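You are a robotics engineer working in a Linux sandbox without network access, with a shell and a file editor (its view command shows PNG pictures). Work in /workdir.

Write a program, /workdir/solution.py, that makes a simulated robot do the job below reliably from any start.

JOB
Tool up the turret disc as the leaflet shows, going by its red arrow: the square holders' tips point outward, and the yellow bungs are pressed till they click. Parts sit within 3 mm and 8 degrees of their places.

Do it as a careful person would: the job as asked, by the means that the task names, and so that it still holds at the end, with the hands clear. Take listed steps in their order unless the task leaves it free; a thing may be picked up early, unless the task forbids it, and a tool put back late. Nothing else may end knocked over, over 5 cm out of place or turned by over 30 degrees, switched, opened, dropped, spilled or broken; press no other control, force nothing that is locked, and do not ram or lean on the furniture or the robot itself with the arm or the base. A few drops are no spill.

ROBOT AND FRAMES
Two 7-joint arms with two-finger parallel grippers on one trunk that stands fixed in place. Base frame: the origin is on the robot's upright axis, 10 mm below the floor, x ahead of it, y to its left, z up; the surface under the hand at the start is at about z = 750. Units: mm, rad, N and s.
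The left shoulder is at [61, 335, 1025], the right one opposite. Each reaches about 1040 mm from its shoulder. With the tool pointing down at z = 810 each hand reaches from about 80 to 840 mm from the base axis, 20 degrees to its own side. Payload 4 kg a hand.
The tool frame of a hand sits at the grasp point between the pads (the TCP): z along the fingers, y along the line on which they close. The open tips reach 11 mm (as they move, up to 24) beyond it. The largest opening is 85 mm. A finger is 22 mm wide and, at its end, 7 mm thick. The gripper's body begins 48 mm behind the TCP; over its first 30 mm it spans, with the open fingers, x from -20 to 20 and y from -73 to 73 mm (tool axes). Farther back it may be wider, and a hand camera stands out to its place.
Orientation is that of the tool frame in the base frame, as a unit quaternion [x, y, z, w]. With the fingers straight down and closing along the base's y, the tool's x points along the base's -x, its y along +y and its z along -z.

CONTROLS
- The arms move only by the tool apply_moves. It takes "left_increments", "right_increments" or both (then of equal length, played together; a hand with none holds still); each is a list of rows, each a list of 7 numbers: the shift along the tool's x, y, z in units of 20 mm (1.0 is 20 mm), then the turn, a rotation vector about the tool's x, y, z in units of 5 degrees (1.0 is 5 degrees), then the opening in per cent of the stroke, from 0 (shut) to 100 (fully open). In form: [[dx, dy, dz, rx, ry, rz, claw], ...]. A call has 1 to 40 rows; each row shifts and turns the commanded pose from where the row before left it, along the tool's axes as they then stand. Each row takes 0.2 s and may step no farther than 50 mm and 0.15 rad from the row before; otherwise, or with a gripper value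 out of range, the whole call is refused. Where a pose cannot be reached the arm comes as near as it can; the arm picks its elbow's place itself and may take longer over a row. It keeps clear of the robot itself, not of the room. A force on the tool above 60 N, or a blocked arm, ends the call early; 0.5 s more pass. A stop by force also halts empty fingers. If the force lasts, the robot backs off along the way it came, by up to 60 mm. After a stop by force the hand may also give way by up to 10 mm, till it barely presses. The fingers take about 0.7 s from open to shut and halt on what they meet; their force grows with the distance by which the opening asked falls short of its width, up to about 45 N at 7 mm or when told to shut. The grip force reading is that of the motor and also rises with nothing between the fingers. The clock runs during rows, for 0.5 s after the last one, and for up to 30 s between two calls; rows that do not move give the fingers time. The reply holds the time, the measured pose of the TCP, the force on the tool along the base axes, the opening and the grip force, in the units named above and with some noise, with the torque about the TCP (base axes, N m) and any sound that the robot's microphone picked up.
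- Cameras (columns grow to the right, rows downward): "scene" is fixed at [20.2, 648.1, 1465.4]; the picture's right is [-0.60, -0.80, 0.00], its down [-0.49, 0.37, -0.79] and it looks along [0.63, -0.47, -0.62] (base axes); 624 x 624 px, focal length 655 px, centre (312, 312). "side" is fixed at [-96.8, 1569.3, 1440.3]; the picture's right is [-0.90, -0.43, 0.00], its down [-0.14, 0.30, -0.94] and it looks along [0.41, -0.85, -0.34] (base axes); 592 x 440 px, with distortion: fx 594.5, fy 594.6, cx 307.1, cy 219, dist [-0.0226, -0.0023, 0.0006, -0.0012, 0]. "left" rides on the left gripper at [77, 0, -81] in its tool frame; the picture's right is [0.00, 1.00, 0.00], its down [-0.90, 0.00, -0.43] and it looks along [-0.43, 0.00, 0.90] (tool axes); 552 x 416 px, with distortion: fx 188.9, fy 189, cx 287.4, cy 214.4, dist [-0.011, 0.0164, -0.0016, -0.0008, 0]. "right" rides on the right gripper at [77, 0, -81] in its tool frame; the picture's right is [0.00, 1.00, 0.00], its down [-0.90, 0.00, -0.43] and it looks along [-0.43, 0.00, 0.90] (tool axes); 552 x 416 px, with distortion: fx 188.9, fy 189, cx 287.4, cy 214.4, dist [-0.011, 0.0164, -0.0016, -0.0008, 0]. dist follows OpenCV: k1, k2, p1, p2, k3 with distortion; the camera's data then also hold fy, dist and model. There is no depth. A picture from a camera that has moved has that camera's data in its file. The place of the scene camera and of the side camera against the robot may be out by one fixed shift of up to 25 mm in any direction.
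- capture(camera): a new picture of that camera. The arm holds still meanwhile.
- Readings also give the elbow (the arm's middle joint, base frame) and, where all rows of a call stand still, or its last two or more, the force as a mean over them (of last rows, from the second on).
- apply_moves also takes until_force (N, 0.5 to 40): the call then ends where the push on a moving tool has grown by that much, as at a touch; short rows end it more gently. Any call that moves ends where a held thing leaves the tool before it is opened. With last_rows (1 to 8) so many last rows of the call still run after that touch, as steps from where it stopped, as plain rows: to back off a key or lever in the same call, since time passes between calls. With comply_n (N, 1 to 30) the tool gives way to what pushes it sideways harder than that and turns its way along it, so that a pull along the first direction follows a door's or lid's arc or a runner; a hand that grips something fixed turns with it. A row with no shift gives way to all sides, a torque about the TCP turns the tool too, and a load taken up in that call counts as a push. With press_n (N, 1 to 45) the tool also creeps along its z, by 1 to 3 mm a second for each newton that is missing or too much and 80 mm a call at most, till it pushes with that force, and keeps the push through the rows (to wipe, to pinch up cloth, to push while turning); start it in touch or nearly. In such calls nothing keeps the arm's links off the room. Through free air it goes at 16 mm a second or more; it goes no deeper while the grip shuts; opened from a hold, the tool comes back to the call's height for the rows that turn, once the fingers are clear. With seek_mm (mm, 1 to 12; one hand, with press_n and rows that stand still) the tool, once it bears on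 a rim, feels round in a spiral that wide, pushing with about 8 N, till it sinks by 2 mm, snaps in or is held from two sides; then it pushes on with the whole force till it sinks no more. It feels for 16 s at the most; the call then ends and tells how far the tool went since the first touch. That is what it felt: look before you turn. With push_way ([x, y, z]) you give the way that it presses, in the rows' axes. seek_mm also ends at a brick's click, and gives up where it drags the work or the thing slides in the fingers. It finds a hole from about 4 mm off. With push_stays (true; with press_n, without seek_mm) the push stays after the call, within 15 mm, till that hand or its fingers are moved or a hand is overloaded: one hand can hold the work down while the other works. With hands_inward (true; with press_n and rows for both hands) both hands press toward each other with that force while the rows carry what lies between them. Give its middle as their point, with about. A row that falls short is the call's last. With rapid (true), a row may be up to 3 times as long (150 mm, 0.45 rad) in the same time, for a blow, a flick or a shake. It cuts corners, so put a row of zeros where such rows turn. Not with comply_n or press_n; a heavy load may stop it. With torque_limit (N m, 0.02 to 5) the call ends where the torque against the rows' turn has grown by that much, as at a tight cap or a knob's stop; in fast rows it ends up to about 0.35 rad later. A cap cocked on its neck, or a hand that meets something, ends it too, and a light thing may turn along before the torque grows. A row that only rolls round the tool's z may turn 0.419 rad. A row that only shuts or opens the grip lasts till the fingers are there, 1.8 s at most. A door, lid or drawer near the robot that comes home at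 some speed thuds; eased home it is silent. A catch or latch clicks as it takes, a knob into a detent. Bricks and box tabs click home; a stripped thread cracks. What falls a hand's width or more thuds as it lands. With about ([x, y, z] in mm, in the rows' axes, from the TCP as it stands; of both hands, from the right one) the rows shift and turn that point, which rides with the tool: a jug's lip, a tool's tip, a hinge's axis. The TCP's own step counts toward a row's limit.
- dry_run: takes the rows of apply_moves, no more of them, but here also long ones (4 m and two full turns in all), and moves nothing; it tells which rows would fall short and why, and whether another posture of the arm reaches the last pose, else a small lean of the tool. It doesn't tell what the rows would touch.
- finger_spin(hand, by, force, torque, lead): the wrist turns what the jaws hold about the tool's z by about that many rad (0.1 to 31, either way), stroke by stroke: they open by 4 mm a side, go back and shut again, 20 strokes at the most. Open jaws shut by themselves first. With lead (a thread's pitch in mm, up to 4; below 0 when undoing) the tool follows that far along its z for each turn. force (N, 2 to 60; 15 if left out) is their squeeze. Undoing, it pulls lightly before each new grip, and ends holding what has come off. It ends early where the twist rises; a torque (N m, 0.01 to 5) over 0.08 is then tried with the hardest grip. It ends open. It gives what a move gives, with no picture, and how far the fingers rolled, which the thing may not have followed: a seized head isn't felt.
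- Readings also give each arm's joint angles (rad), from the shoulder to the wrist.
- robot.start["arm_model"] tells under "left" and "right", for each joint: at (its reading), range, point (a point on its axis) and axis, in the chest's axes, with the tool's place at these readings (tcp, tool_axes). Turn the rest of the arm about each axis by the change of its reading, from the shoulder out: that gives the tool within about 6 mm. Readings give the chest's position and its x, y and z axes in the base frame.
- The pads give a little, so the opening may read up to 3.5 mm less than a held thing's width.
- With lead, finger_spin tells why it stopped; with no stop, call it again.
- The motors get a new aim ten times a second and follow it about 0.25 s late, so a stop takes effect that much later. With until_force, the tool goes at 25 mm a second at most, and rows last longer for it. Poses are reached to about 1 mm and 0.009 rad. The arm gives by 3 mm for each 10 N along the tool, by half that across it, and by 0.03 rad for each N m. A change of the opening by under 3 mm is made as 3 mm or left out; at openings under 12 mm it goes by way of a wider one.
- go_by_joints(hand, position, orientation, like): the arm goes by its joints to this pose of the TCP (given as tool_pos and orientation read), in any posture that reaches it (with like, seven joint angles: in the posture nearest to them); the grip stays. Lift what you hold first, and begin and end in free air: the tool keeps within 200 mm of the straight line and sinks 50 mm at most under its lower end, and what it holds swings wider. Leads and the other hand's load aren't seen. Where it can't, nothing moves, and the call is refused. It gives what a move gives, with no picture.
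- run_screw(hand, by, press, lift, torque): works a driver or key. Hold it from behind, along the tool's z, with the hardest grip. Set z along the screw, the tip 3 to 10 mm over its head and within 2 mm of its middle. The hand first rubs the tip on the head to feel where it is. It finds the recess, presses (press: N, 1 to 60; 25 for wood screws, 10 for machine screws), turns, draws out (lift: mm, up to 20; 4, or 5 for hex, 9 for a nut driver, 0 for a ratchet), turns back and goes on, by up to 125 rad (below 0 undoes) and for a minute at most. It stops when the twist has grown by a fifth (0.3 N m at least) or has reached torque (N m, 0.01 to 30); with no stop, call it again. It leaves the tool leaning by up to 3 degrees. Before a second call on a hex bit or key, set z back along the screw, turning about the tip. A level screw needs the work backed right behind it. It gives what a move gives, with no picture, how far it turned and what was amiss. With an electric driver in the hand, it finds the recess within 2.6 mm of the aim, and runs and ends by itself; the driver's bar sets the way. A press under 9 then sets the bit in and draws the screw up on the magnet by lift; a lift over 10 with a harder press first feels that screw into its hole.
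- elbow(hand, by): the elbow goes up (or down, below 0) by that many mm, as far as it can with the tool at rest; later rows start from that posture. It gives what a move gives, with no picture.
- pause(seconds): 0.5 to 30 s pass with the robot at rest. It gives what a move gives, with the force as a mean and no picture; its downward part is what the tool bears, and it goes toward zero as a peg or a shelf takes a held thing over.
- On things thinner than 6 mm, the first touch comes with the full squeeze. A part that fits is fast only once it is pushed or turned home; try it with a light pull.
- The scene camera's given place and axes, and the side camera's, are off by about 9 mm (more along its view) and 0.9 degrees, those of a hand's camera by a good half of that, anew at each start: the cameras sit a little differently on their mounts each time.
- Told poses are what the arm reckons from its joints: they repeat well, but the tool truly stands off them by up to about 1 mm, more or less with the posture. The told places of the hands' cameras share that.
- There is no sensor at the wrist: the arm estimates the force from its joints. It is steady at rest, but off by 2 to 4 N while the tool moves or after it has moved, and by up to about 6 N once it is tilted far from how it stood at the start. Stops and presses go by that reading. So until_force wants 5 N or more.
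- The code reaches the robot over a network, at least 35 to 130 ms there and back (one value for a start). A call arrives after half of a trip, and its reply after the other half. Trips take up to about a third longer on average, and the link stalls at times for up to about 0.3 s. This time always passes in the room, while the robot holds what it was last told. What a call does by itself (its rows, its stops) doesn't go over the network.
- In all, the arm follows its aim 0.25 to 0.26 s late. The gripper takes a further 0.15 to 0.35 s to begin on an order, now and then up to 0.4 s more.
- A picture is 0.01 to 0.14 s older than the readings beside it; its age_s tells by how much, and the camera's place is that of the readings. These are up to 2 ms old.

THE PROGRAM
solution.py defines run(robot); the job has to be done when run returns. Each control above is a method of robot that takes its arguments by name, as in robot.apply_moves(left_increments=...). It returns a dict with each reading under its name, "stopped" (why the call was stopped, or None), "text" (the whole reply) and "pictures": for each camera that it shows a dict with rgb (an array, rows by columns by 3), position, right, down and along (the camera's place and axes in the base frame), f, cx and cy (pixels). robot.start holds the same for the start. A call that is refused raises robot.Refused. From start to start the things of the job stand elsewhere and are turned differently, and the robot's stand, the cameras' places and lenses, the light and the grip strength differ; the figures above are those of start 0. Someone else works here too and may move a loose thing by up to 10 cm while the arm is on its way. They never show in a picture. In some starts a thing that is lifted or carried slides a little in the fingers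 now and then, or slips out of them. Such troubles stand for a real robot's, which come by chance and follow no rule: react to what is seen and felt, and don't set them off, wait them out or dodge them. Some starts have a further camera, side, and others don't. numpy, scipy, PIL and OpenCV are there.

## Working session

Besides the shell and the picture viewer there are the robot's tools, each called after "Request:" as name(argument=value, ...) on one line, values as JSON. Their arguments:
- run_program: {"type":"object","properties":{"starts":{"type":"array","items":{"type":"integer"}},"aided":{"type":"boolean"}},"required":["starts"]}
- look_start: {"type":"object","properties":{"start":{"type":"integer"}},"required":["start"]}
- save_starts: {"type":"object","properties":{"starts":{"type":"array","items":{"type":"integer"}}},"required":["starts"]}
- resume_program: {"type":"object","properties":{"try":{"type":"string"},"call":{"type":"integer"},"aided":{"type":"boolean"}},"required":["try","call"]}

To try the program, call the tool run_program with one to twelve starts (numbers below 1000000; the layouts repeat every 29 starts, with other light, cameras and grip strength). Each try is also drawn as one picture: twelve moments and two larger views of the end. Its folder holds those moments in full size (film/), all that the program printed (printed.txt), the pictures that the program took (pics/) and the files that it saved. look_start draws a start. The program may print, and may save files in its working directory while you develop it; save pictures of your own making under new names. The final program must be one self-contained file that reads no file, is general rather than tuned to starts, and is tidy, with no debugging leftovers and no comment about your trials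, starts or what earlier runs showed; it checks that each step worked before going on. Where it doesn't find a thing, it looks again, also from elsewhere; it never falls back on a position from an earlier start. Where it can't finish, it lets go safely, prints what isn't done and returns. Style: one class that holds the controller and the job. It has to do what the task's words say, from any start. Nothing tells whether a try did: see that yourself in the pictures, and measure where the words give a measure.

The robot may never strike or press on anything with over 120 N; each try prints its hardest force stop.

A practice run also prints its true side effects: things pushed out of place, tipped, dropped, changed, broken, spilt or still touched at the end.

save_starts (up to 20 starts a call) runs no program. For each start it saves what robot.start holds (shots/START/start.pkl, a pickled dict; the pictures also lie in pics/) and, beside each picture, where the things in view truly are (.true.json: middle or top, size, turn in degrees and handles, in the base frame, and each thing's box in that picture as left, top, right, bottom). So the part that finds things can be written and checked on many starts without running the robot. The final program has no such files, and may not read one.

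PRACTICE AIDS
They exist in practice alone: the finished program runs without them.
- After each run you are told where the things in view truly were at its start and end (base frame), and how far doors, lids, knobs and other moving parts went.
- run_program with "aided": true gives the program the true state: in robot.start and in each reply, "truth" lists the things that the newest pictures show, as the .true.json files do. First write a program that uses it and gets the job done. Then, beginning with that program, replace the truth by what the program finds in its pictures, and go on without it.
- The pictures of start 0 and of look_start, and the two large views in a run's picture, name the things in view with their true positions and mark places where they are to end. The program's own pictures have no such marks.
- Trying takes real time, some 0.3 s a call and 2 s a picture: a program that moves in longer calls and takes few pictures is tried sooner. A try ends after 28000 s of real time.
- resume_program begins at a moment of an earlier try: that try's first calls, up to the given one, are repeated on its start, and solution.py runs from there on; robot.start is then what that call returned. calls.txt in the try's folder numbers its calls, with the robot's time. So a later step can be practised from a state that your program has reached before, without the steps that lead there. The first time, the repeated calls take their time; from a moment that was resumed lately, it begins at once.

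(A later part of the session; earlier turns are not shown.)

View /workdir/tmp/a.png

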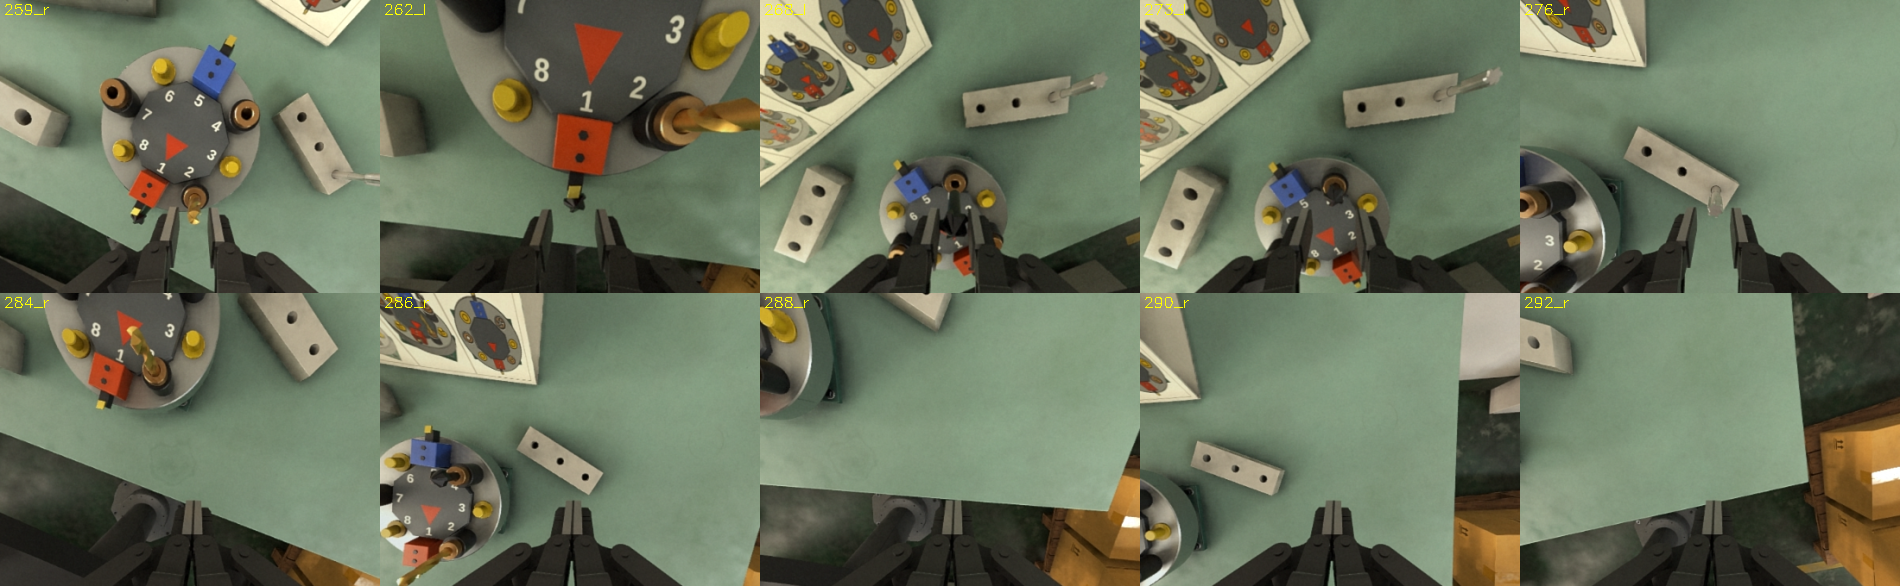

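Request:
run_program(starts=[412,413,414,415,416,417,418,419,420,421,422,423])

```text
start 412: the program ran to its end; ended at 604 s after 261 calls; force stops 0; side effects: none; picture: runs/032_start412/film.png
truly, at the start (base frame, mm): roughing holder middle [377.0, 405.0, 780.0], turned -149.0 degrees; finishing holder middle [413.0, 345.0, 780.0], turned -149.0 degrees; round holder middle [545.0, 675.0, 773.0], turned 144.0 degrees; reducing sleeve middle [584.0, 91.0, 760.0], turned -16.0 degrees; coated drill middle [857.0, 137.0, 797.0], turned -83.0 degrees; round holder middle [429.0, 516.0, 773.0], turned -5.0 degrees; reducing sleeve middle [689.0, 139.0, 760.0], turned -172.0 degrees; countersink middle [695.0, 42.0, 780.0], turned -107.0 degrees; round holder middle [466.0, 282.0, 773.0], turned -147.0 degrees; reducing sleeve middle [525.0, 146.0, 760.0], turned -112.0 degrees; reamer middle [871.0, 28.0, 803.0], turned -83.0 degrees; station bung middle [605.0, -9.0, 756.0], turned 76.0 degrees; station bung middle [743.0, -119.0, 756.0], turned 23.0 degrees; station bung middle [661.0, -85.0, 756.0], turned -31.0 degrees; short nylon block middle [405.0, 381.0, 762.0], turned -59.0 degrees; long nylon block middle [527.0, 532.0, 762.0], turned -59.0 degrees
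truly, at the end (base frame, mm): roughing holder middle [536.0, 215.0, 808.0], turned -149.0 degrees; finishing holder middle [692.0, 310.0, 808.0], turned 31.0 degrees; round holder middle [692.0, 244.0, 809.0], turned 65.0 degrees; reducing sleeve middle [596.0, 185.0, 832.0], turned -9.0 degrees; coated drill middle [596.0, 185.0, 862.0], turned -83.0 degrees; round holder middle [595.0, 185.0, 809.0], turned -44.0 degrees; reducing sleeve middle [692.0, 244.0, 832.0], turned -143.0 degrees; countersink middle [692.0, 244.0, 850.0], turned -91.0 degrees; round holder middle [572.0, 331.0, 809.0], turned -142.0 degrees; reducing sleeve middle [573.0, 332.0, 832.0], turned -172.0 degrees; reamer middle [573.0, 332.0, 868.0], turned -97.0 degrees; station bung middle [655.0, 194.0, 812.0], turned 54.0 degrees; station bung middle [536.0, 282.0, 812.0], turned 7.0 degrees; station bung middle [633.0, 341.0, 812.0], turned -103.0 degrees; long nylon block middle [527.0, 532.0, 762.0], turned -59.0 degrees; short nylon block middle [405.0, 381.0, 762.0], turned -59.0 degrees

start 413: the program ran to its end; ended at 716 s after 319 calls; force stops 0; side effects: none; picture: runs/032_start413/film.png
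truly, at the start (base frame, mm): roughing holder middle [598.0, -285.0, 770.0], turned 142.0 degrees; finishing holder middle [516.0, -173.0, 778.0], turned 122.0 degrees; round holder middle [928.0, -223.0, 771.0], turned 81.0 degrees; reducing sleeve middle [334.0, -792.0, 758.0], turned -3.0 degrees; coated drill middle [493.0, -678.0, 795.0], turned -150.0 degrees; round holder middle [795.0, -321.0, 771.0], turned -170.0 degrees; reducing sleeve middle [236.0, -594.0, 758.0], turned 168.0 degrees; countersink middle [127.0, -638.0, 778.0], turned 65.0 degrees; round holder middle [666.0, -348.0, 779.0], turned -131.0 degrees; reducing sleeve middle [628.0, -554.0, 758.0], turned -22.0 degrees; reamer middle [397.0, -732.0, 801.0], turned -150.0 degrees; station bung middle [361.0, -547.0, 754.0], turned -104.0 degrees; station bung middle [305.0, -608.0, 754.0], turned -30.0 degrees; station bung middle [306.0, -503.0, 754.0], turned -133.0 degrees; short nylon block middle [551.0, -165.0, 760.0], turned -148.0 degrees; drill block middle [445.0, -705.0, 756.0], turned -150.0 degrees
truly, at the end (base frame, mm): roughing holder middle [428.0, -396.0, 806.0], turned 140.0 degrees; finishing holder middle [568.0, -514.0, 806.0], turned -40.0 degrees; round holder middle [549.0, -394.0, 807.0], turned -48.0 degrees; reducing sleeve middle [549.0, -394.0, 830.0], turned 141.0 degrees; coated drill middle [418.0, -462.0, 860.0], turned -135.0 degrees; round holder middle [505.0, -534.0, 807.0], turned -161.0 degrees; reducing sleeve middle [418.0, -462.0, 830.0], turned -163.0 degrees; countersink middle [505.0, -534.0, 848.0], turned 117.0 degrees; round holder middle [418.0, -462.0, 807.0], turned -89.0 degrees; reducing sleeve middle [505.0, -534.0, 830.0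], turned -30.0 degrees; reamer middle [549.0, -394.0, 866.0], turned -112.0 degrees; station bung middle [491.0, -375.0, 810.0], turned -16.0 degrees; station bung middle [447.0, -516.0, 810.0], turned -3.0 degrees; station bung middle [578.0, -448.0, 810.0], turned -97.0 degrees; drill block middle [445.0, -705.0, 756.0], turned -150.0 degrees

start 414: the program ran to its end; ended at 831 s after 336 calls; force stops 0; side effects: none; picture: runs/032_start414/film.png
truly, at the start (base frame, mm): roughing holder middle [635.0, 311.0, 763.0], turned 94.0 degrees; finishing holder middle [573.0, 101.0, 771.0], turned 148.0 degrees; round holder middle [778.0, 246.0, 764.0], turned 63.0 degrees; reducing sleeve middle [777.0, -137.0, 751.0], turned -155.0 degrees; coated drill middle [620.0, -343.0, 789.0], turned -114.0 degrees; round holder middle [710.0, 113.0, 764.0], turned -147.0 degrees; reducing sleeve middle [546.0, -266.0, 751.0], turned -163.0 degrees; countersink middle [511.0, -125.0, 771.0], turned 166.0 degrees; round holder middle [815.0, -52.0, 772.0], turned -88.0 degrees; reducing sleeve middle [696.0, -292.0, 751.0], turned 0.0 degrees; reamer middle [576.0, -444.0, 794.0], turned -114.0 degrees; station bung middle [493.0, -206.0, 748.0], turned -1.0 degrees; station bung middle [623.0, -238.0, 748.0], turned 127.0 degrees; station bung middle [446.0, -338.0, 748.0], turned 147.0 degrees; drill block middle [598.0, -393.0, 749.0], turned -114.0 degrees; short nylon block middle [601.0, 125.0, 753.0], turned -122.0 degrees
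truly, at the end (base frame, mm): roughing holder middle [572.0, -69.0, 799.0], turned 167.0 degrees; finishing holder middle [750.0, -110.0, 799.0], turned -13.0 degrees; round holder middle [679.0, -12.0, 800.0], turned 47.0 degrees; reducing sleeve middle [679.0, -12.0, 823.0], turned -110.0 degrees; coated drill middle [594.0, -132.0, 854.0], turned -93.0 degrees; round holder middle [594.0, -132.0, 800.0], turned 174.0 degrees; reducing sleeve middle [704.0, -158.0, 823.0], turned -157.0 degrees; countersink middle [704.0, -158.0, 841.0], turned 150.0 degrees; round holder middle [704.0, -158.0, 800.0], turned -69.0 degrees; reducing sleeve middle [594.0, -132.0, 823.0], turned 15.0 degrees; reamer middle [679.0, -12.0, 859.0], turned -76.0 degrees; station bung middle [644.0, -167.0, 805.0], turned 0.0 degrees; station bung middle [729.0, -48.0, 804.0], turned 99.0 degrees; station bung middle [619.0, -22.0, 804.0], turned 171.0 degrees; drill block middle [598.0, -393.0, 749.0], turned -114.0 degrees

start 415: the program ran to its end; ended at 717 s after 310 calls; force stops 0; side effects: none; picture: runs/032_start415/film.png
truly, at the start (base frame, mm): roughing holder middle [614.0, -97.0, 782.0], turned 166.0 degrees; finishing holder middle [598.0, -165.0, 782.0], turned 166.0 degrees; round holder middle [716.0, 18.0, 775.0], turned 40.0 degrees; reducing sleeve middle [485.0, -479.0, 762.0], turned -110.0 degrees; coated drill middle [569.0, -572.0, 799.0], turned -112.0 degrees; round holder middle [874.0, -259.0, 775.0], turned -45.0 degrees; reducing sleeve middle [403.0, -497.0, 762.0], turned -137.0 degrees; countersink middle [304.0, -719.0, 782.0], turned 79.0 degrees; round holder middle [779.0, -265.0, 775.0], turned -127.0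 degrees; reducing sleeve middle [698.0, -416.0, 762.0], turned 150.0 degrees; reamer middle [528.0, -674.0, 805.0], turned -112.0 degrees; station bung middle [351.0, -352.0, 758.0], turned -25.0 degrees; station bung middle [297.0, -556.0, 758.0], turned 153.0 degrees; station bung middle [395.0, -598.0, 758.0], turned -124.0 degrees; short nylon block middle [617.0, -133.0, 764.0], turned -104.0 degrees; drill block middle [549.0, -623.0, 760.0], turned -112.0 degrees
truly, at the end (base frame, mm): roughing holder middle [481.0, -288.0, 810.0], turned 148.0 degrees; finishing holder middle [637.0, -385.0, 810.0], turned -32.0 degrees; round holder middle [577.0, -414.0, 811.0], turned 25.0 degrees; reducing sleeve middle [601.0, -269.0, 834.0], turned -61.0 degrees; coated drill middle [482.0, -354.0, 864.0], turned -89.0 degrees; round holder middle [601.0, -268.0, 811.0], turned -24.0 degrees; reducing sleeve middle [482.0, -354.0, 834.0], turned -112.0 degrees; countersink middle [578.0, -415.0, 852.0], turned 130.0 degrees; round holder middle [481.0, -354.0, 811.0], turned -86.0 degrees; reducing sleeve middle [578.0, -414.0, 834.0], turned 161.0 degrees; reamer middle [601.0, -269.0, 870.0], turned -59.0 degrees; station bung middle [541.0, -258.0, 814.0], turned 75.0 degrees; station bung middle [637.0, -318.0, 814.0], turned -149.0 degrees; station bung middle [517.0, -404.0, 814.0], turned -25.0 degrees; drill block middle [548.0, -623.0, 760.0], turned -112.0 degrees

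start 416: the program ran to its end; ended at 654 s after 269 calls; force stops 0; side effects: none; picture: runs/032_start416/film.png
truly, at the start (base frame, mm): roughing holder middle [523.0, 118.0, 777.0], turned -102.0 degrees; finishing holder middle [445.0, 124.0, 777.0], turned -139.0 degrees; round holder middle [641.0, 413.0, 778.0], turned -60.0 degrees; reducing sleeve middle [628.0, -306.0, 765.0], turned -108.0 degrees; coated drill middle [765.0, -121.0, 803.0], turned -102.0 degrees; round holder middle [743.0, 228.0, 786.0], turned -89.0 degrees; reducing sleeve middle [547.0, -242.0, 765.0], turned 100.0 degrees; countersink middle [784.0, 99.0, 785.0], turned -171.0 degrees; round holder middle [641.0, 157.0, 778.0], turned -94.0 degrees; reducing sleeve middle [610.0, -158.0, 765.0], turned 128.0 degrees; reamer middle [742.0, -229.0, 808.0], turned -102.0 degrees; station bung middle [449.0, -123.0, 762.0], turned 25.0 degrees; station bung middle [419.0, -247.0, 762.0], turned 68.0 degrees; station bung middle [443.0, -318.0, 762.0], turned 9.0 degrees; short nylon block middle [523.0, 249.0, 814.0], turned 120.0 degrees; long nylon block middle [743.0, 228.0, 767.0], turned -89.0 degrees
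truly, at the end (base frame, mm): roughing holder middle [531.0, -1.0, 813.0], turned -179.0 degrees; finishing holder middle [714.0, 2.0, 813.0], turned 1.0 degrees; round holder middle [567.0, -57.0, 814.0], turned -110.0 degrees; reducing sleeve middle [568.0, -57.0, 837.0], turned -78.0 degrees; coated drill middle [568.0, -57.0, 868.0], turned -98.0 degrees; round holder middle [681.0, -55.0, 814.0], turned -148.0 degrees; reducing sleeve middle [681.0, -55.0, 837.0], turned 115.0 degrees; countersink middle [681.0, -55.0, 855.0], turned -180.0 degrees; round holder middle [621.0, 81.0, 814.0], turned -68.0 degrees; reducing sleeve middle [621.0, 81.0, 837.0], turned 134.0 degrees; reamer middle [621.0, 81.0, 873.0], turned -76.0 degrees; station bung middle [624.0, -79.0, 818.0], turned 80.0 degrees; station bung middle [678.0, 58.0, 818.0], turned 103.0 degrees; station bung middle [565.0, 56.0, 818.0], turned 45.0 degrees; short nylon block middle [523.0, 249.0, 814.0], turned 120.0 degrees

start 417: the program ran to its end; ended at 539 s after 242 calls; force stops 0; side effects: none; picture: runs/032_start417/film.png
truly, at the start (base frame, mm): roughing holder middle [102.0, 630.0, 768.0], turned -17.0 degrees; finishing holder middle [308.0, 507.0, 768.0], turned -60.0 degrees; round holder middle [182.0, 811.0, 769.0], turned 112.0 degrees; reducing sleeve middle [674.0, 425.0, 756.0], turned 96.0 degrees; coated drill middle [654.0, 314.0, 794.0], turned -30.0 degrees; round holder middle [318.0, 705.0, 777.0], turned -38.0 degrees; reducing sleeve middle [787.0, 382.0, 756.0], turned -166.0 degrees; countersink middle [493.0, 338.0, 776.0], turned -80.0 degrees; round holder middle [373.0, 662.0, 777.0], turned -38.0 degrees; reducing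 sleeve middle [633.0, 499.0, 756.0], turned 32.0 degrees; reamer middle [750.0, 259.0, 799.0], turned -30.0 degrees; station bung middle [598.0, 413.0, 752.0], turned -12.0 degrees; station bung middle [537.0, 309.0, 752.0], turned -56.0 degrees; station bung middle [514.0, 209.0, 752.0], turned -48.0 degrees; turret leaflet middle [662.0, 738.0, 871.0], turned -38.0 degrees; long nylon block middle [318.0, 705.0, 758.0], turned -38.0 degrees
truly, at the end (base frame, mm): roughing holder middle [424.0, 448.0, 804.0], turned -133.0 degrees; finishing holder middle [548.0, 582.0, 804.0], turned 47.0 degrees; round holder middle [490.0, 435.0, 805.0], turned 36.0 degrees; reducing sleeve middle [490.0, 435.0, 828.0], turned 105.0 degrees; coated drill middle [490.0, 436.0, 859.0], turned -8.0 degrees; round holder middle [566.0, 518.0, 805.0], turned -146.0 degrees; reducing sleeve middle [428.0, 570.0, 828.0], turned -140.0 degrees; countersink middle [567.0, 518.0, 846.0], turned -58.0 degrees; round holder middle [428.0, 570.0, 805.0], turned -54.0 degrees; reducing sleeve middle [567.0, 518.0, 828.0], turned 40.0 degrees; reamer middle [428.0, 569.0, 864.0], turned 6.0 degrees; station bung middle [483.0, 595.0, 808.0], turned 96.0 degrees; station bung middle [406.0, 512.0, 808.0], turned -39.0 degrees; station bung middle [545.0, 461.0, 808.0], turned -78.0 degrees; long nylon block middle [318.0, 705.0, 758.0], turned -38.0 degrees; short nylon block middle [238.0, 615.0, 758.0], turned -43.0 degrees

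start 418: the program ran to its end; ended at 627 s after 266 calls; force stops 0; side effects: none; picture: runs/032_start418/film.png
truly, at the start (base frame, mm): roughing holder middle [435.0, 180.0, 776.0], turned -72.0 degrees; finishing holder middle [514.0, 30.0, 776.0], turned -176.0 degrees; round holder middle [488.0, 352.0, 777.0], turned -53.0 degrees; reducing sleeve middle [569.0, -229.0, 764.0], turned 26.0 degrees; coated drill middle [799.0, -181.0, 802.0], turned -75.0 degrees; round holder middle [742.0, 262.0, 785.0], turned -85.0 degrees; reducing sleeve middle [506.0, -238.0, 764.0], turned 142.0 degrees; countersink middle [841.0, -86.0, 784.0], turned 117.0 degrees; round holder middle [637.0, 151.0, 777.0], turned -161.0 degrees; reducing sleeve middle [558.0, -139.0, 764.0], turned 102.0 degrees; reamer middle [827.0, -287.0, 807.0], turned -75.0 degrees; station bung middle [728.0, -217.0, 761.0], turned 170.0 degrees; station bung middle [548.0, -289.0, 761.0], turned -168.0 degrees; station bung middle [575.0, -414.0, 761.0], turned -52.0 degrees; short nylon block middle [521.0, 184.0, 766.0], turned -81.0 degrees
truly, at the end (base frame, mm): roughing holder middle [566.0, -62.0, 812.0], turned -171.0 degrees; finishing holder middle [746.0, -31.0, 812.0], turned 9.0 degrees; round holder middle [609.0, -111.0, 813.0], turned -90.0 degrees; reducing sleeve middle [721.0, -94.0, 836.0], turned 32.0 degrees; coated drill middle [609.0, -111.0, 867.0], turned -66.0 degrees; round holder middle [642.0, 32.0, 813.0], turned -93.0 degrees; reducing sleeve middle [609.0, -111.0, 836.0], turned 157.0 degrees; countersink middle [721.0, -94.0, 854.0], turned 130.0 degrees; round holder middle [721.0, -93.0, 813.0], turned -147.0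 degrees; reducing sleeve middle [642.0, 32.0, 836.0], turned 95.0 degrees; reamer middle [642.0, 32.0, 872.0], turned -31.0 degrees; station bung middle [702.0, 18.0, 817.0], turned -154.0 degrees; station bung middle [590.0, 0.0, 817.0], turned 136.0 degrees; station bung middle [669.0, -125.0, 817.0], turned -18.0 degrees

start 419: the program ran to its end; ended at 591 s after 260 calls; force stops 0; side effects: none; picture: runs/032_start419/film.png
truly, at the start (base frame, mm): roughing holder middle [605.0, 73.0, 773.0], turned 169.0 degrees; finishing holder middle [481.0, -27.0, 765.0], turned 104.0 degrees; round holder middle [672.0, 170.0, 766.0], turned -128.0 degrees; reducing sleeve middle [461.0, -202.0, 753.0], turned 154.0 degrees; coated drill middle [674.0, -444.0, 790.0], turned -96.0 degrees; round holder middle [694.0, 70.0, 766.0], turned -3.0 degrees; reducing sleeve middle [570.0, -510.0, 753.0], turned 92.0 degrees; countersink middle [771.0, -423.0, 773.0], turned 9.0 degrees; round holder middle [663.0, -63.0, 766.0], turned 18.0 degrees; reducing sleeve middle [715.0, -645.0, 753.0], turned -156.0 degrees; reamer middle [662.0, -553.0, 796.0], turned -96.0 degrees; station bung middle [463.0, -293.0, 749.0], turned -104.0 degrees; station bung middle [562.0, -412.0, 749.0], turned -74.0 degrees; station bung middle [445.0, -469.0, 749.0], turned 179.0 degrees; drill block middle [668.0, -499.0, 751.0], turned -96.0 degrees; short nylon block middle [609.0, 36.0, 755.0], turned -101.0 degrees
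truly, at the end (base frame, mm): roughing holder middle [554.0, -204.0, 801.0], turned 169.0 degrees; finishing holder middle [734.0, -238.0, 801.0], turned -11.0 degrees; round holder middle [659.0, -142.0, 802.0], turned -156.0 degrees; reducing sleeve middle [578.0, -266.0, 825.0], turned 134.0 degrees; coated drill middle [578.0, -266.0, 855.0], turned -80.0 degrees; round holder middle [690.0, -287.0, 802.0], turned 3.0 degrees; reducing sleeve middle [690.0, -287.0, 825.0], turned 84.0 degrees; countersink middle [690.0, -287.0, 843.0], turned 18.0 degrees; round holder middle [578.0, -266.0, 802.0], turned 44.0 degrees; reducing sleeve middle [659.0, -142.0, 825.0], turned -106.0 degrees; reamer middle [659.0, -143.0, 861.0], turned -51.0 degrees; station bung middle [599.0, -155.0, 805.0], turned -95.0 degrees; station bung middle [710.0, -176.0, 805.0], turned -46.0 degrees; station bung middle [629.0, -300.0, 805.0], turned -158.0 degrees; drill block middle [668.0, -498.0, 751.0], turned -97.0 degrees

start 420: the program ran to its end; ended at 719 s after 310 calls; force stops 0; side effects: none; picture: runs/032_start420/film.png
truly, at the start (base frame, mm): roughing holder middle [533.0, 356.0, 763.0], turned -159.0 degrees; finishing holder middle [376.0, 329.0, 763.0], turned 123.0 degrees; round holder middle [615.0, 524.0, 772.0], turned -85.0 degrees; reducing sleeve middle [658.0, 306.0, 751.0], turned 11.0 degrees; coated drill middle [742.0, -28.0, 788.0], turned -69.0 degrees; round holder middle [621.0, 454.0, 772.0], turned -85.0 degrees; reducing sleeve middle [442.0, -3.0, 751.0], turned 158.0 degrees; countersink middle [848.0, -170.0, 771.0], turned 6.0 degrees; round holder middle [627.0, 384.0, 772.0], turned -85.0 degrees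; reducing sleeve middle [652.0, -78.0, 751.0], turned 154.0 degrees; reamer middle [780.0, -131.0, 794.0], turned -69.0 degrees; station bung middle [575.0, 14.0, 747.0], turned 149.0 degrees; station bung middle [652.0, -205.0, 747.0], turned 179.0 degrees; station bung middle [599.0, -160.0, 747.0], turned -98.0 degrees; short nylon block middle [446.0, 385.0, 799.0], turned 75.0 degrees; long nylon block middle [621.0, 454.0, 753.0], turned -85.0 degrees
truly, at the end (base frame, mm): roughing holder middle [508.0, 143.0, 799.0], turned -167.0 degrees; finishing holder middle [686.0, 186.0, 799.0], turned 14.0 degrees; round holder middle [665.0, 123.0, 800.0], turned -161.0 degrees; coated drill middle [555.0, 96.0, 853.0], turned -74.0 degrees; round holder middle [578.0, 242.0, 800.0], turned -109.0 degrees; reducing sleeve middle [555.0, 96.0, 823.0], turned 166.0 degrees; countersink middle [665.0, 123.0, 841.0], turned 49.0 degrees; round holder middle [555.0, 96.0, 800.0], turned -123.0 degrees; reducing sleeve middle [578.0, 243.0, 823.0], turned 168.0 degrees; reamer middle [578.0, 243.0, 859.0], turned -42.0 degrees; station bung middle [639.0, 233.0, 804.0], turned 170.0 degrees; station bung middle [616.0, 87.0, 803.0], turned -90.0 degrees; station bung middle [529.0, 206.0, 803.0], turned -83.0 degrees; short nylon block middle [446.0, 385.0, 799.0], turned 75.0 degrees; long nylon block middle [621.0, 454.0, 753.0], turned -85.0 degrees

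start 421: the program ran to its end; ended at 557 s after 242 calls; force stops 0; side effects: none; picture: runs/032_start421/film.png
truly, at the start (base frame, mm): roughing holder middle [617.0, -233.0, 767.0], turned -83.0 degrees; finishing holder middle [469.0, -372.0, 767.0], turned -2.0 degrees; round holder middle [746.0, -364.0, 768.0], turned 33.0 degrees; reducing sleeve middle [554.0, -666.0, 755.0], turned 52.0 degrees; coated drill middle [290.0, -710.0, 793.0], turned -138.0 degrees; round holder middle [677.0, -592.0, 776.0], turned -150.0 degrees; reducing sleeve middle [321.0, -630.0, 755.0], turned -106.0 degrees; countersink middle [355.0, -459.0, 775.0], turned 39.0 degrees; round holder middle [607.0, -480.0, 768.0], turned -161.0 degrees; reducing sleeve middle [418.0, -721.0, 755.0], turned -63.0 degrees; reamer middle [208.0, -784.0, 798.0], turned -138.0 degrees; station bung middle [211.0, -528.0, 752.0], turned -1.0 degrees; station bung middle [214.0, -628.0, 752.0], turned -122.0 degrees; station bung middle [119.0, -589.0, 752.0], turned 160.0 degrees; drill block middle [249.0, -747.0, 753.0], turned -138.0 degrees; long nylon block middle [677.0, -592.0, 757.0], turned -150.0 degrees
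truly, at the end (base frame, mm): roughing holder middle [397.0, -491.0, 803.0], turned 124.0 degrees; finishing holder middle [498.0, -643.0, 803.0], turned -57.0 degrees; round holder middle [515.0, -523.0, 804.0], turned 16.0 degrees; reducing sleeve middle [515.0, -523.0, 827.0], turned 59.0 degrees; coated drill middle [370.0, -551.0, 858.0], turned -125.0 degrees; round holder middle [370.0, -551.0, 804.0], turned -111.0 degrees; reducing sleeve middle [432.0, -646.0, 827.0], turned -163.0 degrees; countersink middle [432.0, -646.0, 845.0], turned 26.0 degrees; round holder middle [432.0, -646.0, 804.0], turned -151.0 degrees; reducing sleeve middle [370.0, -551.0, 827.0], turned -42.0 degrees; reamer middle [515.0, -523.0, 863.0], turned -88.0 degrees; station bung middle [526.0, -583.0, 808.0], turned 32.0 degrees; station bung middle [381.0, -611.0, 808.0], turned -108.0 degrees; station bung middle [464.0, -488.0, 809.0], turned -50.0 degrees; drill block middle [250.0, -746.0, 753.0], turned -138.0 degrees; long nylon block middle [677.0, -592.0, 757.0], turned -150.0 degrees

start 422: the program ran to its end; ended at 675 s after 288 calls; force stops 0; side effects: none; picture: runs/032_start422/film.png
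truly, at the start (base frame, mm): roughing holder middle [576.0, 383.0, 769.0], turned 65.0 degrees; finishing holder middle [632.0, 271.0, 777.0], turned 156.0 degrees; round holder middle [711.0, 448.0, 770.0], turned 96.0 degrees; reducing sleeve middle [445.0, -274.0, 757.0], turned 43.0 degrees; coated drill middle [723.0, -164.0, 795.0], turned -97.0 degrees; round holder middle [790.0, 354.0, 778.0], turned -92.0 degrees; reducing sleeve middle [617.0, -384.0, 757.0], turned -7.0 degrees; countersink middle [746.0, -105.0, 777.0], turned 125.0 degrees; round holder middle [684.0, 172.0, 770.0], turned 24.0 degrees; reducing sleeve middle [452.0, -194.0, 757.0], turned -2.0 degrees; reamer middle [710.0, -273.0, 800.0], turned -97.0 degrees; station bung middle [531.0, 15.0, 754.0], turned 72.0 degrees; station bung middle [611.0, -131.0, 754.0], turned 154.0 degrees; station bung middle [553.0, -196.0, 754.0], turned 170.0 degrees; short nylon block middle [657.0, 298.0, 759.0], turned -114.0 degrees; drill block middle [716.0, -219.0, 755.0], turned -97.0 degrees
truly, at the end (base frame, mm): roughing holder middle [581.0, 60.0, 805.0], turned 171.0 degrees; finishing holder middle [762.0, 33.0, 805.0], turned -8.0 degrees; round holder middle [607.0, -1.0, 806.0], turned 34.0 degrees; reducing sleeve middle [683.0, 125.0, 829.0], turned 78.0 degrees; coated drill middle [607.0, -1.0, 860.0], turned -75.0 degrees; round holder middle [719.0, -18.0, 806.0], turned -155.0 degrees; reducing sleeve middle [719.0, -18.0, 829.0], turned 17.0 degrees; countersink middle [719.0, -18.0, 847.0], turned 130.0 degrees; round holder middle [683.0, 125.0, 806.0], turned 87.0 degrees; reducing sleeve middle [607.0, -1.0, 829.0], turned 11.0 degrees; reamer middle [683.0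, 125.0, 865.0], turned -63.0 degrees; station bung middle [623.0, 110.0, 810.0], turned 19.0 degrees; station bung middle [735.0, 94.0, 810.0], turned 177.0 degrees; station bung middle [659.0, -33.0, 810.0], turned -127.0 degrees

start 423: the program ran to its end; ended at 620 s after 266 calls; force stops 0; side effects: none; picture: runs/032_start423/film.png
truly, at the start (base frame, mm): roughing holder middle [536.0, 331.0, 780.0], turned -173.0 degrees; finishing holder middle [471.0, 269.0, 772.0], turned -99.0 degrees; round holder middle [554.0, 414.0, 773.0], turned 86.0 degrees; reducing sleeve middle [627.0, -103.0, 760.0], turned 66.0 degrees; coated drill middle [773.0, -149.0, 797.0], turned -114.0 degrees; round holder middle [627.0, 337.0, 773.0], turned -148.0 degrees; reducing sleeve middle [680.0, -92.0, 760.0], turned -155.0 degrees; countersink middle [848.0, -101.0, 780.0], turned -66.0 degrees; round holder middle [796.0, 132.0, 773.0], turned -7.0 degrees; reducing sleeve middle [625.0, -250.0, 760.0], turned -144.0 degrees; reamer middle [729.0, -249.0, 803.0], turned -114.0 degrees; station bung middle [532.0, -41.0, 756.0], turned -4.0 degrees; station bung middle [560.0, -242.0, 756.0], turned 35.0 degrees; station bung middle [543.0, -319.0, 756.0], turned 173.0 degrees; short nylon block middle [551.0, 298.0, 762.0], turned -83.0 degrees; drill block middle [751.0, -199.0, 758.0], turned -114.0 degrees
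truly, at the end (base frame, mm): roughing holder middle [584.0, 50.0, 808.0], turned -173.0 degrees; finishing holder middle [766.0, 72.0, 808.0], turned 7.0 degrees; round holder middle [626.0, -2.0, 809.0], turned 35.0 degrees; reducing sleeve middle [626.0, -2.0, 832.0], turned 75.0 degrees; coated drill middle [626.0, -2.0, 862.0], turned -84.0 degrees; round holder middle [738.0, 11.0, 809.0], turned 139.0 degrees; reducing sleeve middle [665.0, 141.0, 832.0], turned -178.0 degrees; countersink middle [738.0, 11.0, 850.0], turned -66.0 degrees; round holder middle [665.0, 141.0, 809.0], turned -35.0 degrees; reducing sleeve middle [738.0, 11.0, 832.0], turned -138.0 degrees; reamer middle [665.0, 141.0, 868.0], turned -91.0 degrees; station bung middle [724.0, 124.0, 812.0], turned 15.0 degrees; station bung middle [612.0, 111.0, 812.0], turned 39.0 degrees; station bung middle [684.0, -19.0, 812.0], turned -91.0 degrees; short nylon block middle [551.0, 298.0, 762.0], turned -83.0 degrees
```

```bash
cd /workdir && for d in runs/032_start4*; do echo "$d pauses=$(grep -c pause $d/calls.txt) printed=$(wc -c < $d/printed.txt)"; done; cmp solution.py runs/032_start423/solution.py && cmp solution.py runs/031_start400/solution.py && echo same file
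python - <<'E'
import glob,cv2,numpy as np
fs=sorted(glob.glob('/workdir/runs/032_start420/pics/*.png'))[-12:]
ims=[cv2.resize(cv2.imread(f)[0:340,60:500],(440,340)) for f in fs]
cv2.imwrite('/workdir/tmp/b420.png',np.vstack([np.hstack(ims[i:i+4]) for i in range(0,12,4)]))
E
grep -n "#" solution.py | grep -v -- "-----" | cut -c1-150
```

```text
runs/032_start412 pauses=0 printed=0
runs/032_start413 pauses=1 printed=0
runs/032_start414 pauses=1 printed=0
runs/032_start415 pauses=1 printed=0
runs/032_start416 pauses=0 printed=0
runs/032_start417 pauses=0 printed=0
runs/032_start418 pauses=0 printed=0
runs/032_start419 pauses=0 printed=0
runs/032_start420 pauses=0 printed=0
runs/032_start421 pauses=0 printed=0
runs/032_start422 pauses=0 printed=0
runs/032_start423 pauses=0 printed=0
same file
18:# The height near which the bench is sought.
21:# The disc, in its own frame: origin in the middle of its top, x along the red arrow.
25:# Strong colours as hue, spread of hue and least saturation, all against the grey of the fingers.
32:# Where the holes lie along each block.
35:# The leaflet's panels in their order: which part goes to which station. Station 1 is at the arrow's tip.
42:# For each part: what takes it, and how high that thing's mouth and the seated part's foot are over the disc.
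47:# The share of its length by which a part may slide down between the pads.
51:# The size of a cell of the bench's grid, and the falling step lengths of two searches for a pose.
56:# The gripper's stroke, half a pad's width, the camera's place on the hand, and the wrist's reach from the shoulder.
61:# The palm and what is mounted on a hand, as boxes in the tool's frame.
64:# Gaps between the hand and the things around it. Each level names the gaps of the pads, the links and the body.
1237:            # A bung on its head looks much like an upright one, but seldom stays so.
```

View /workdir/tmp/b420.png

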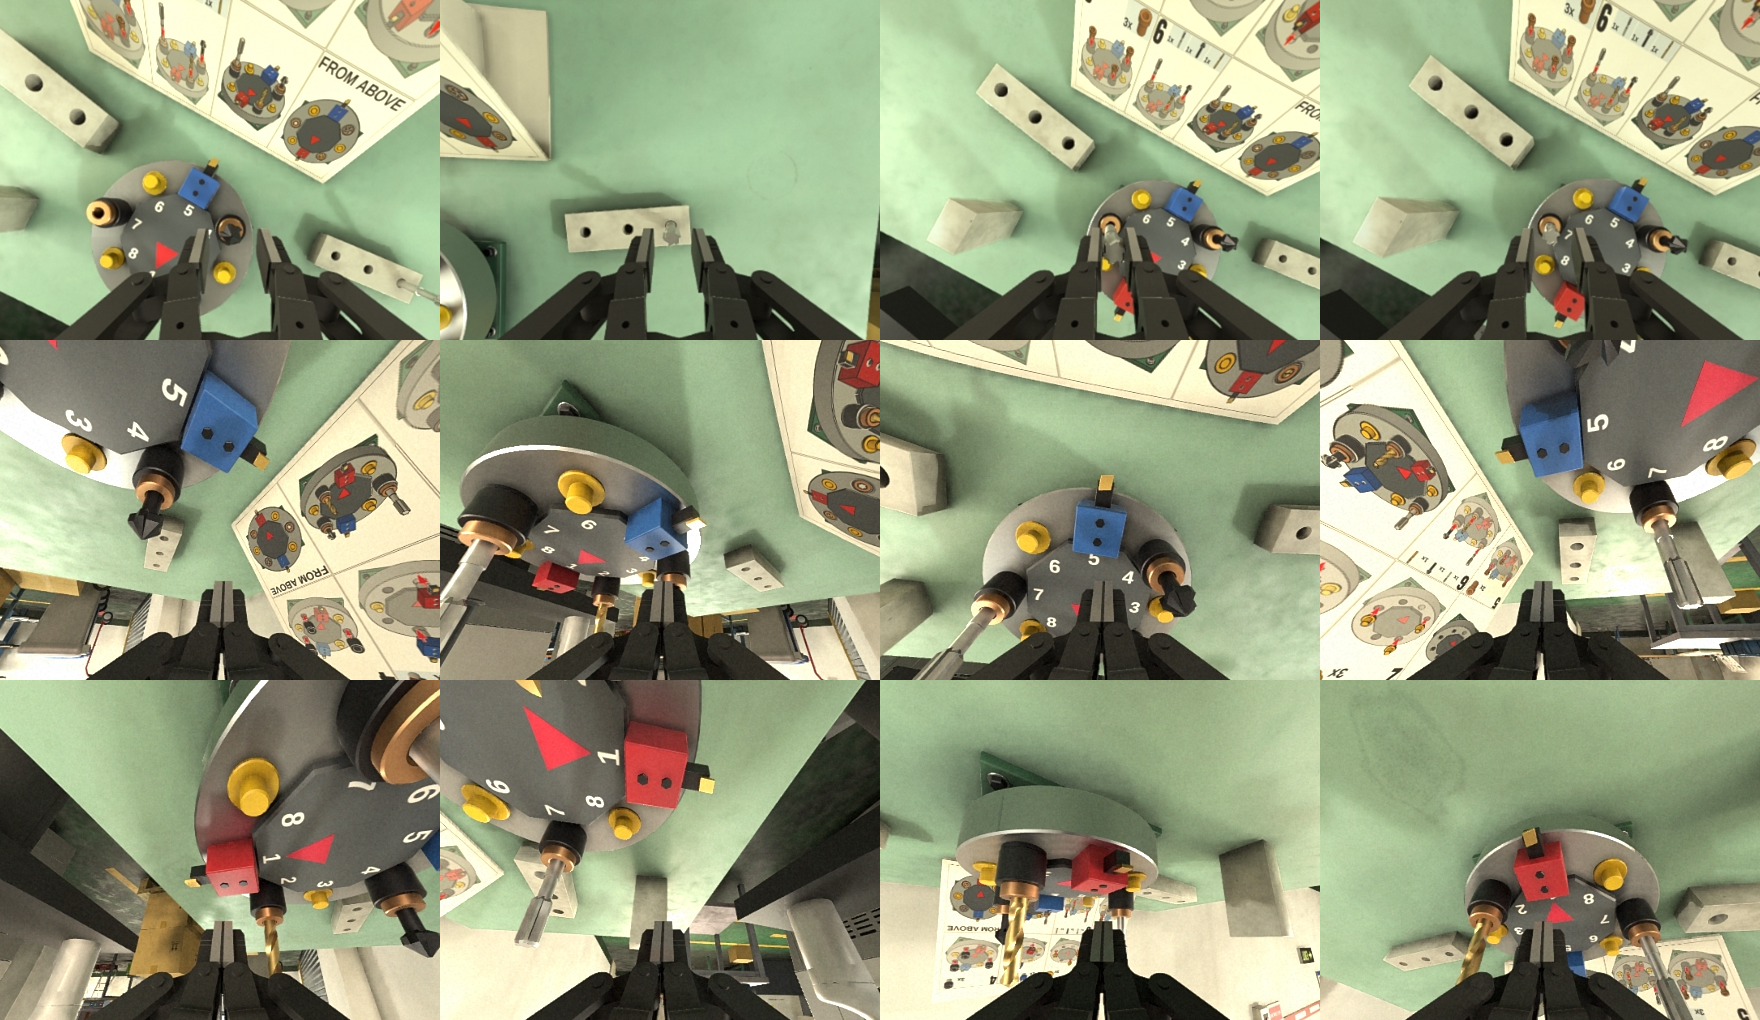

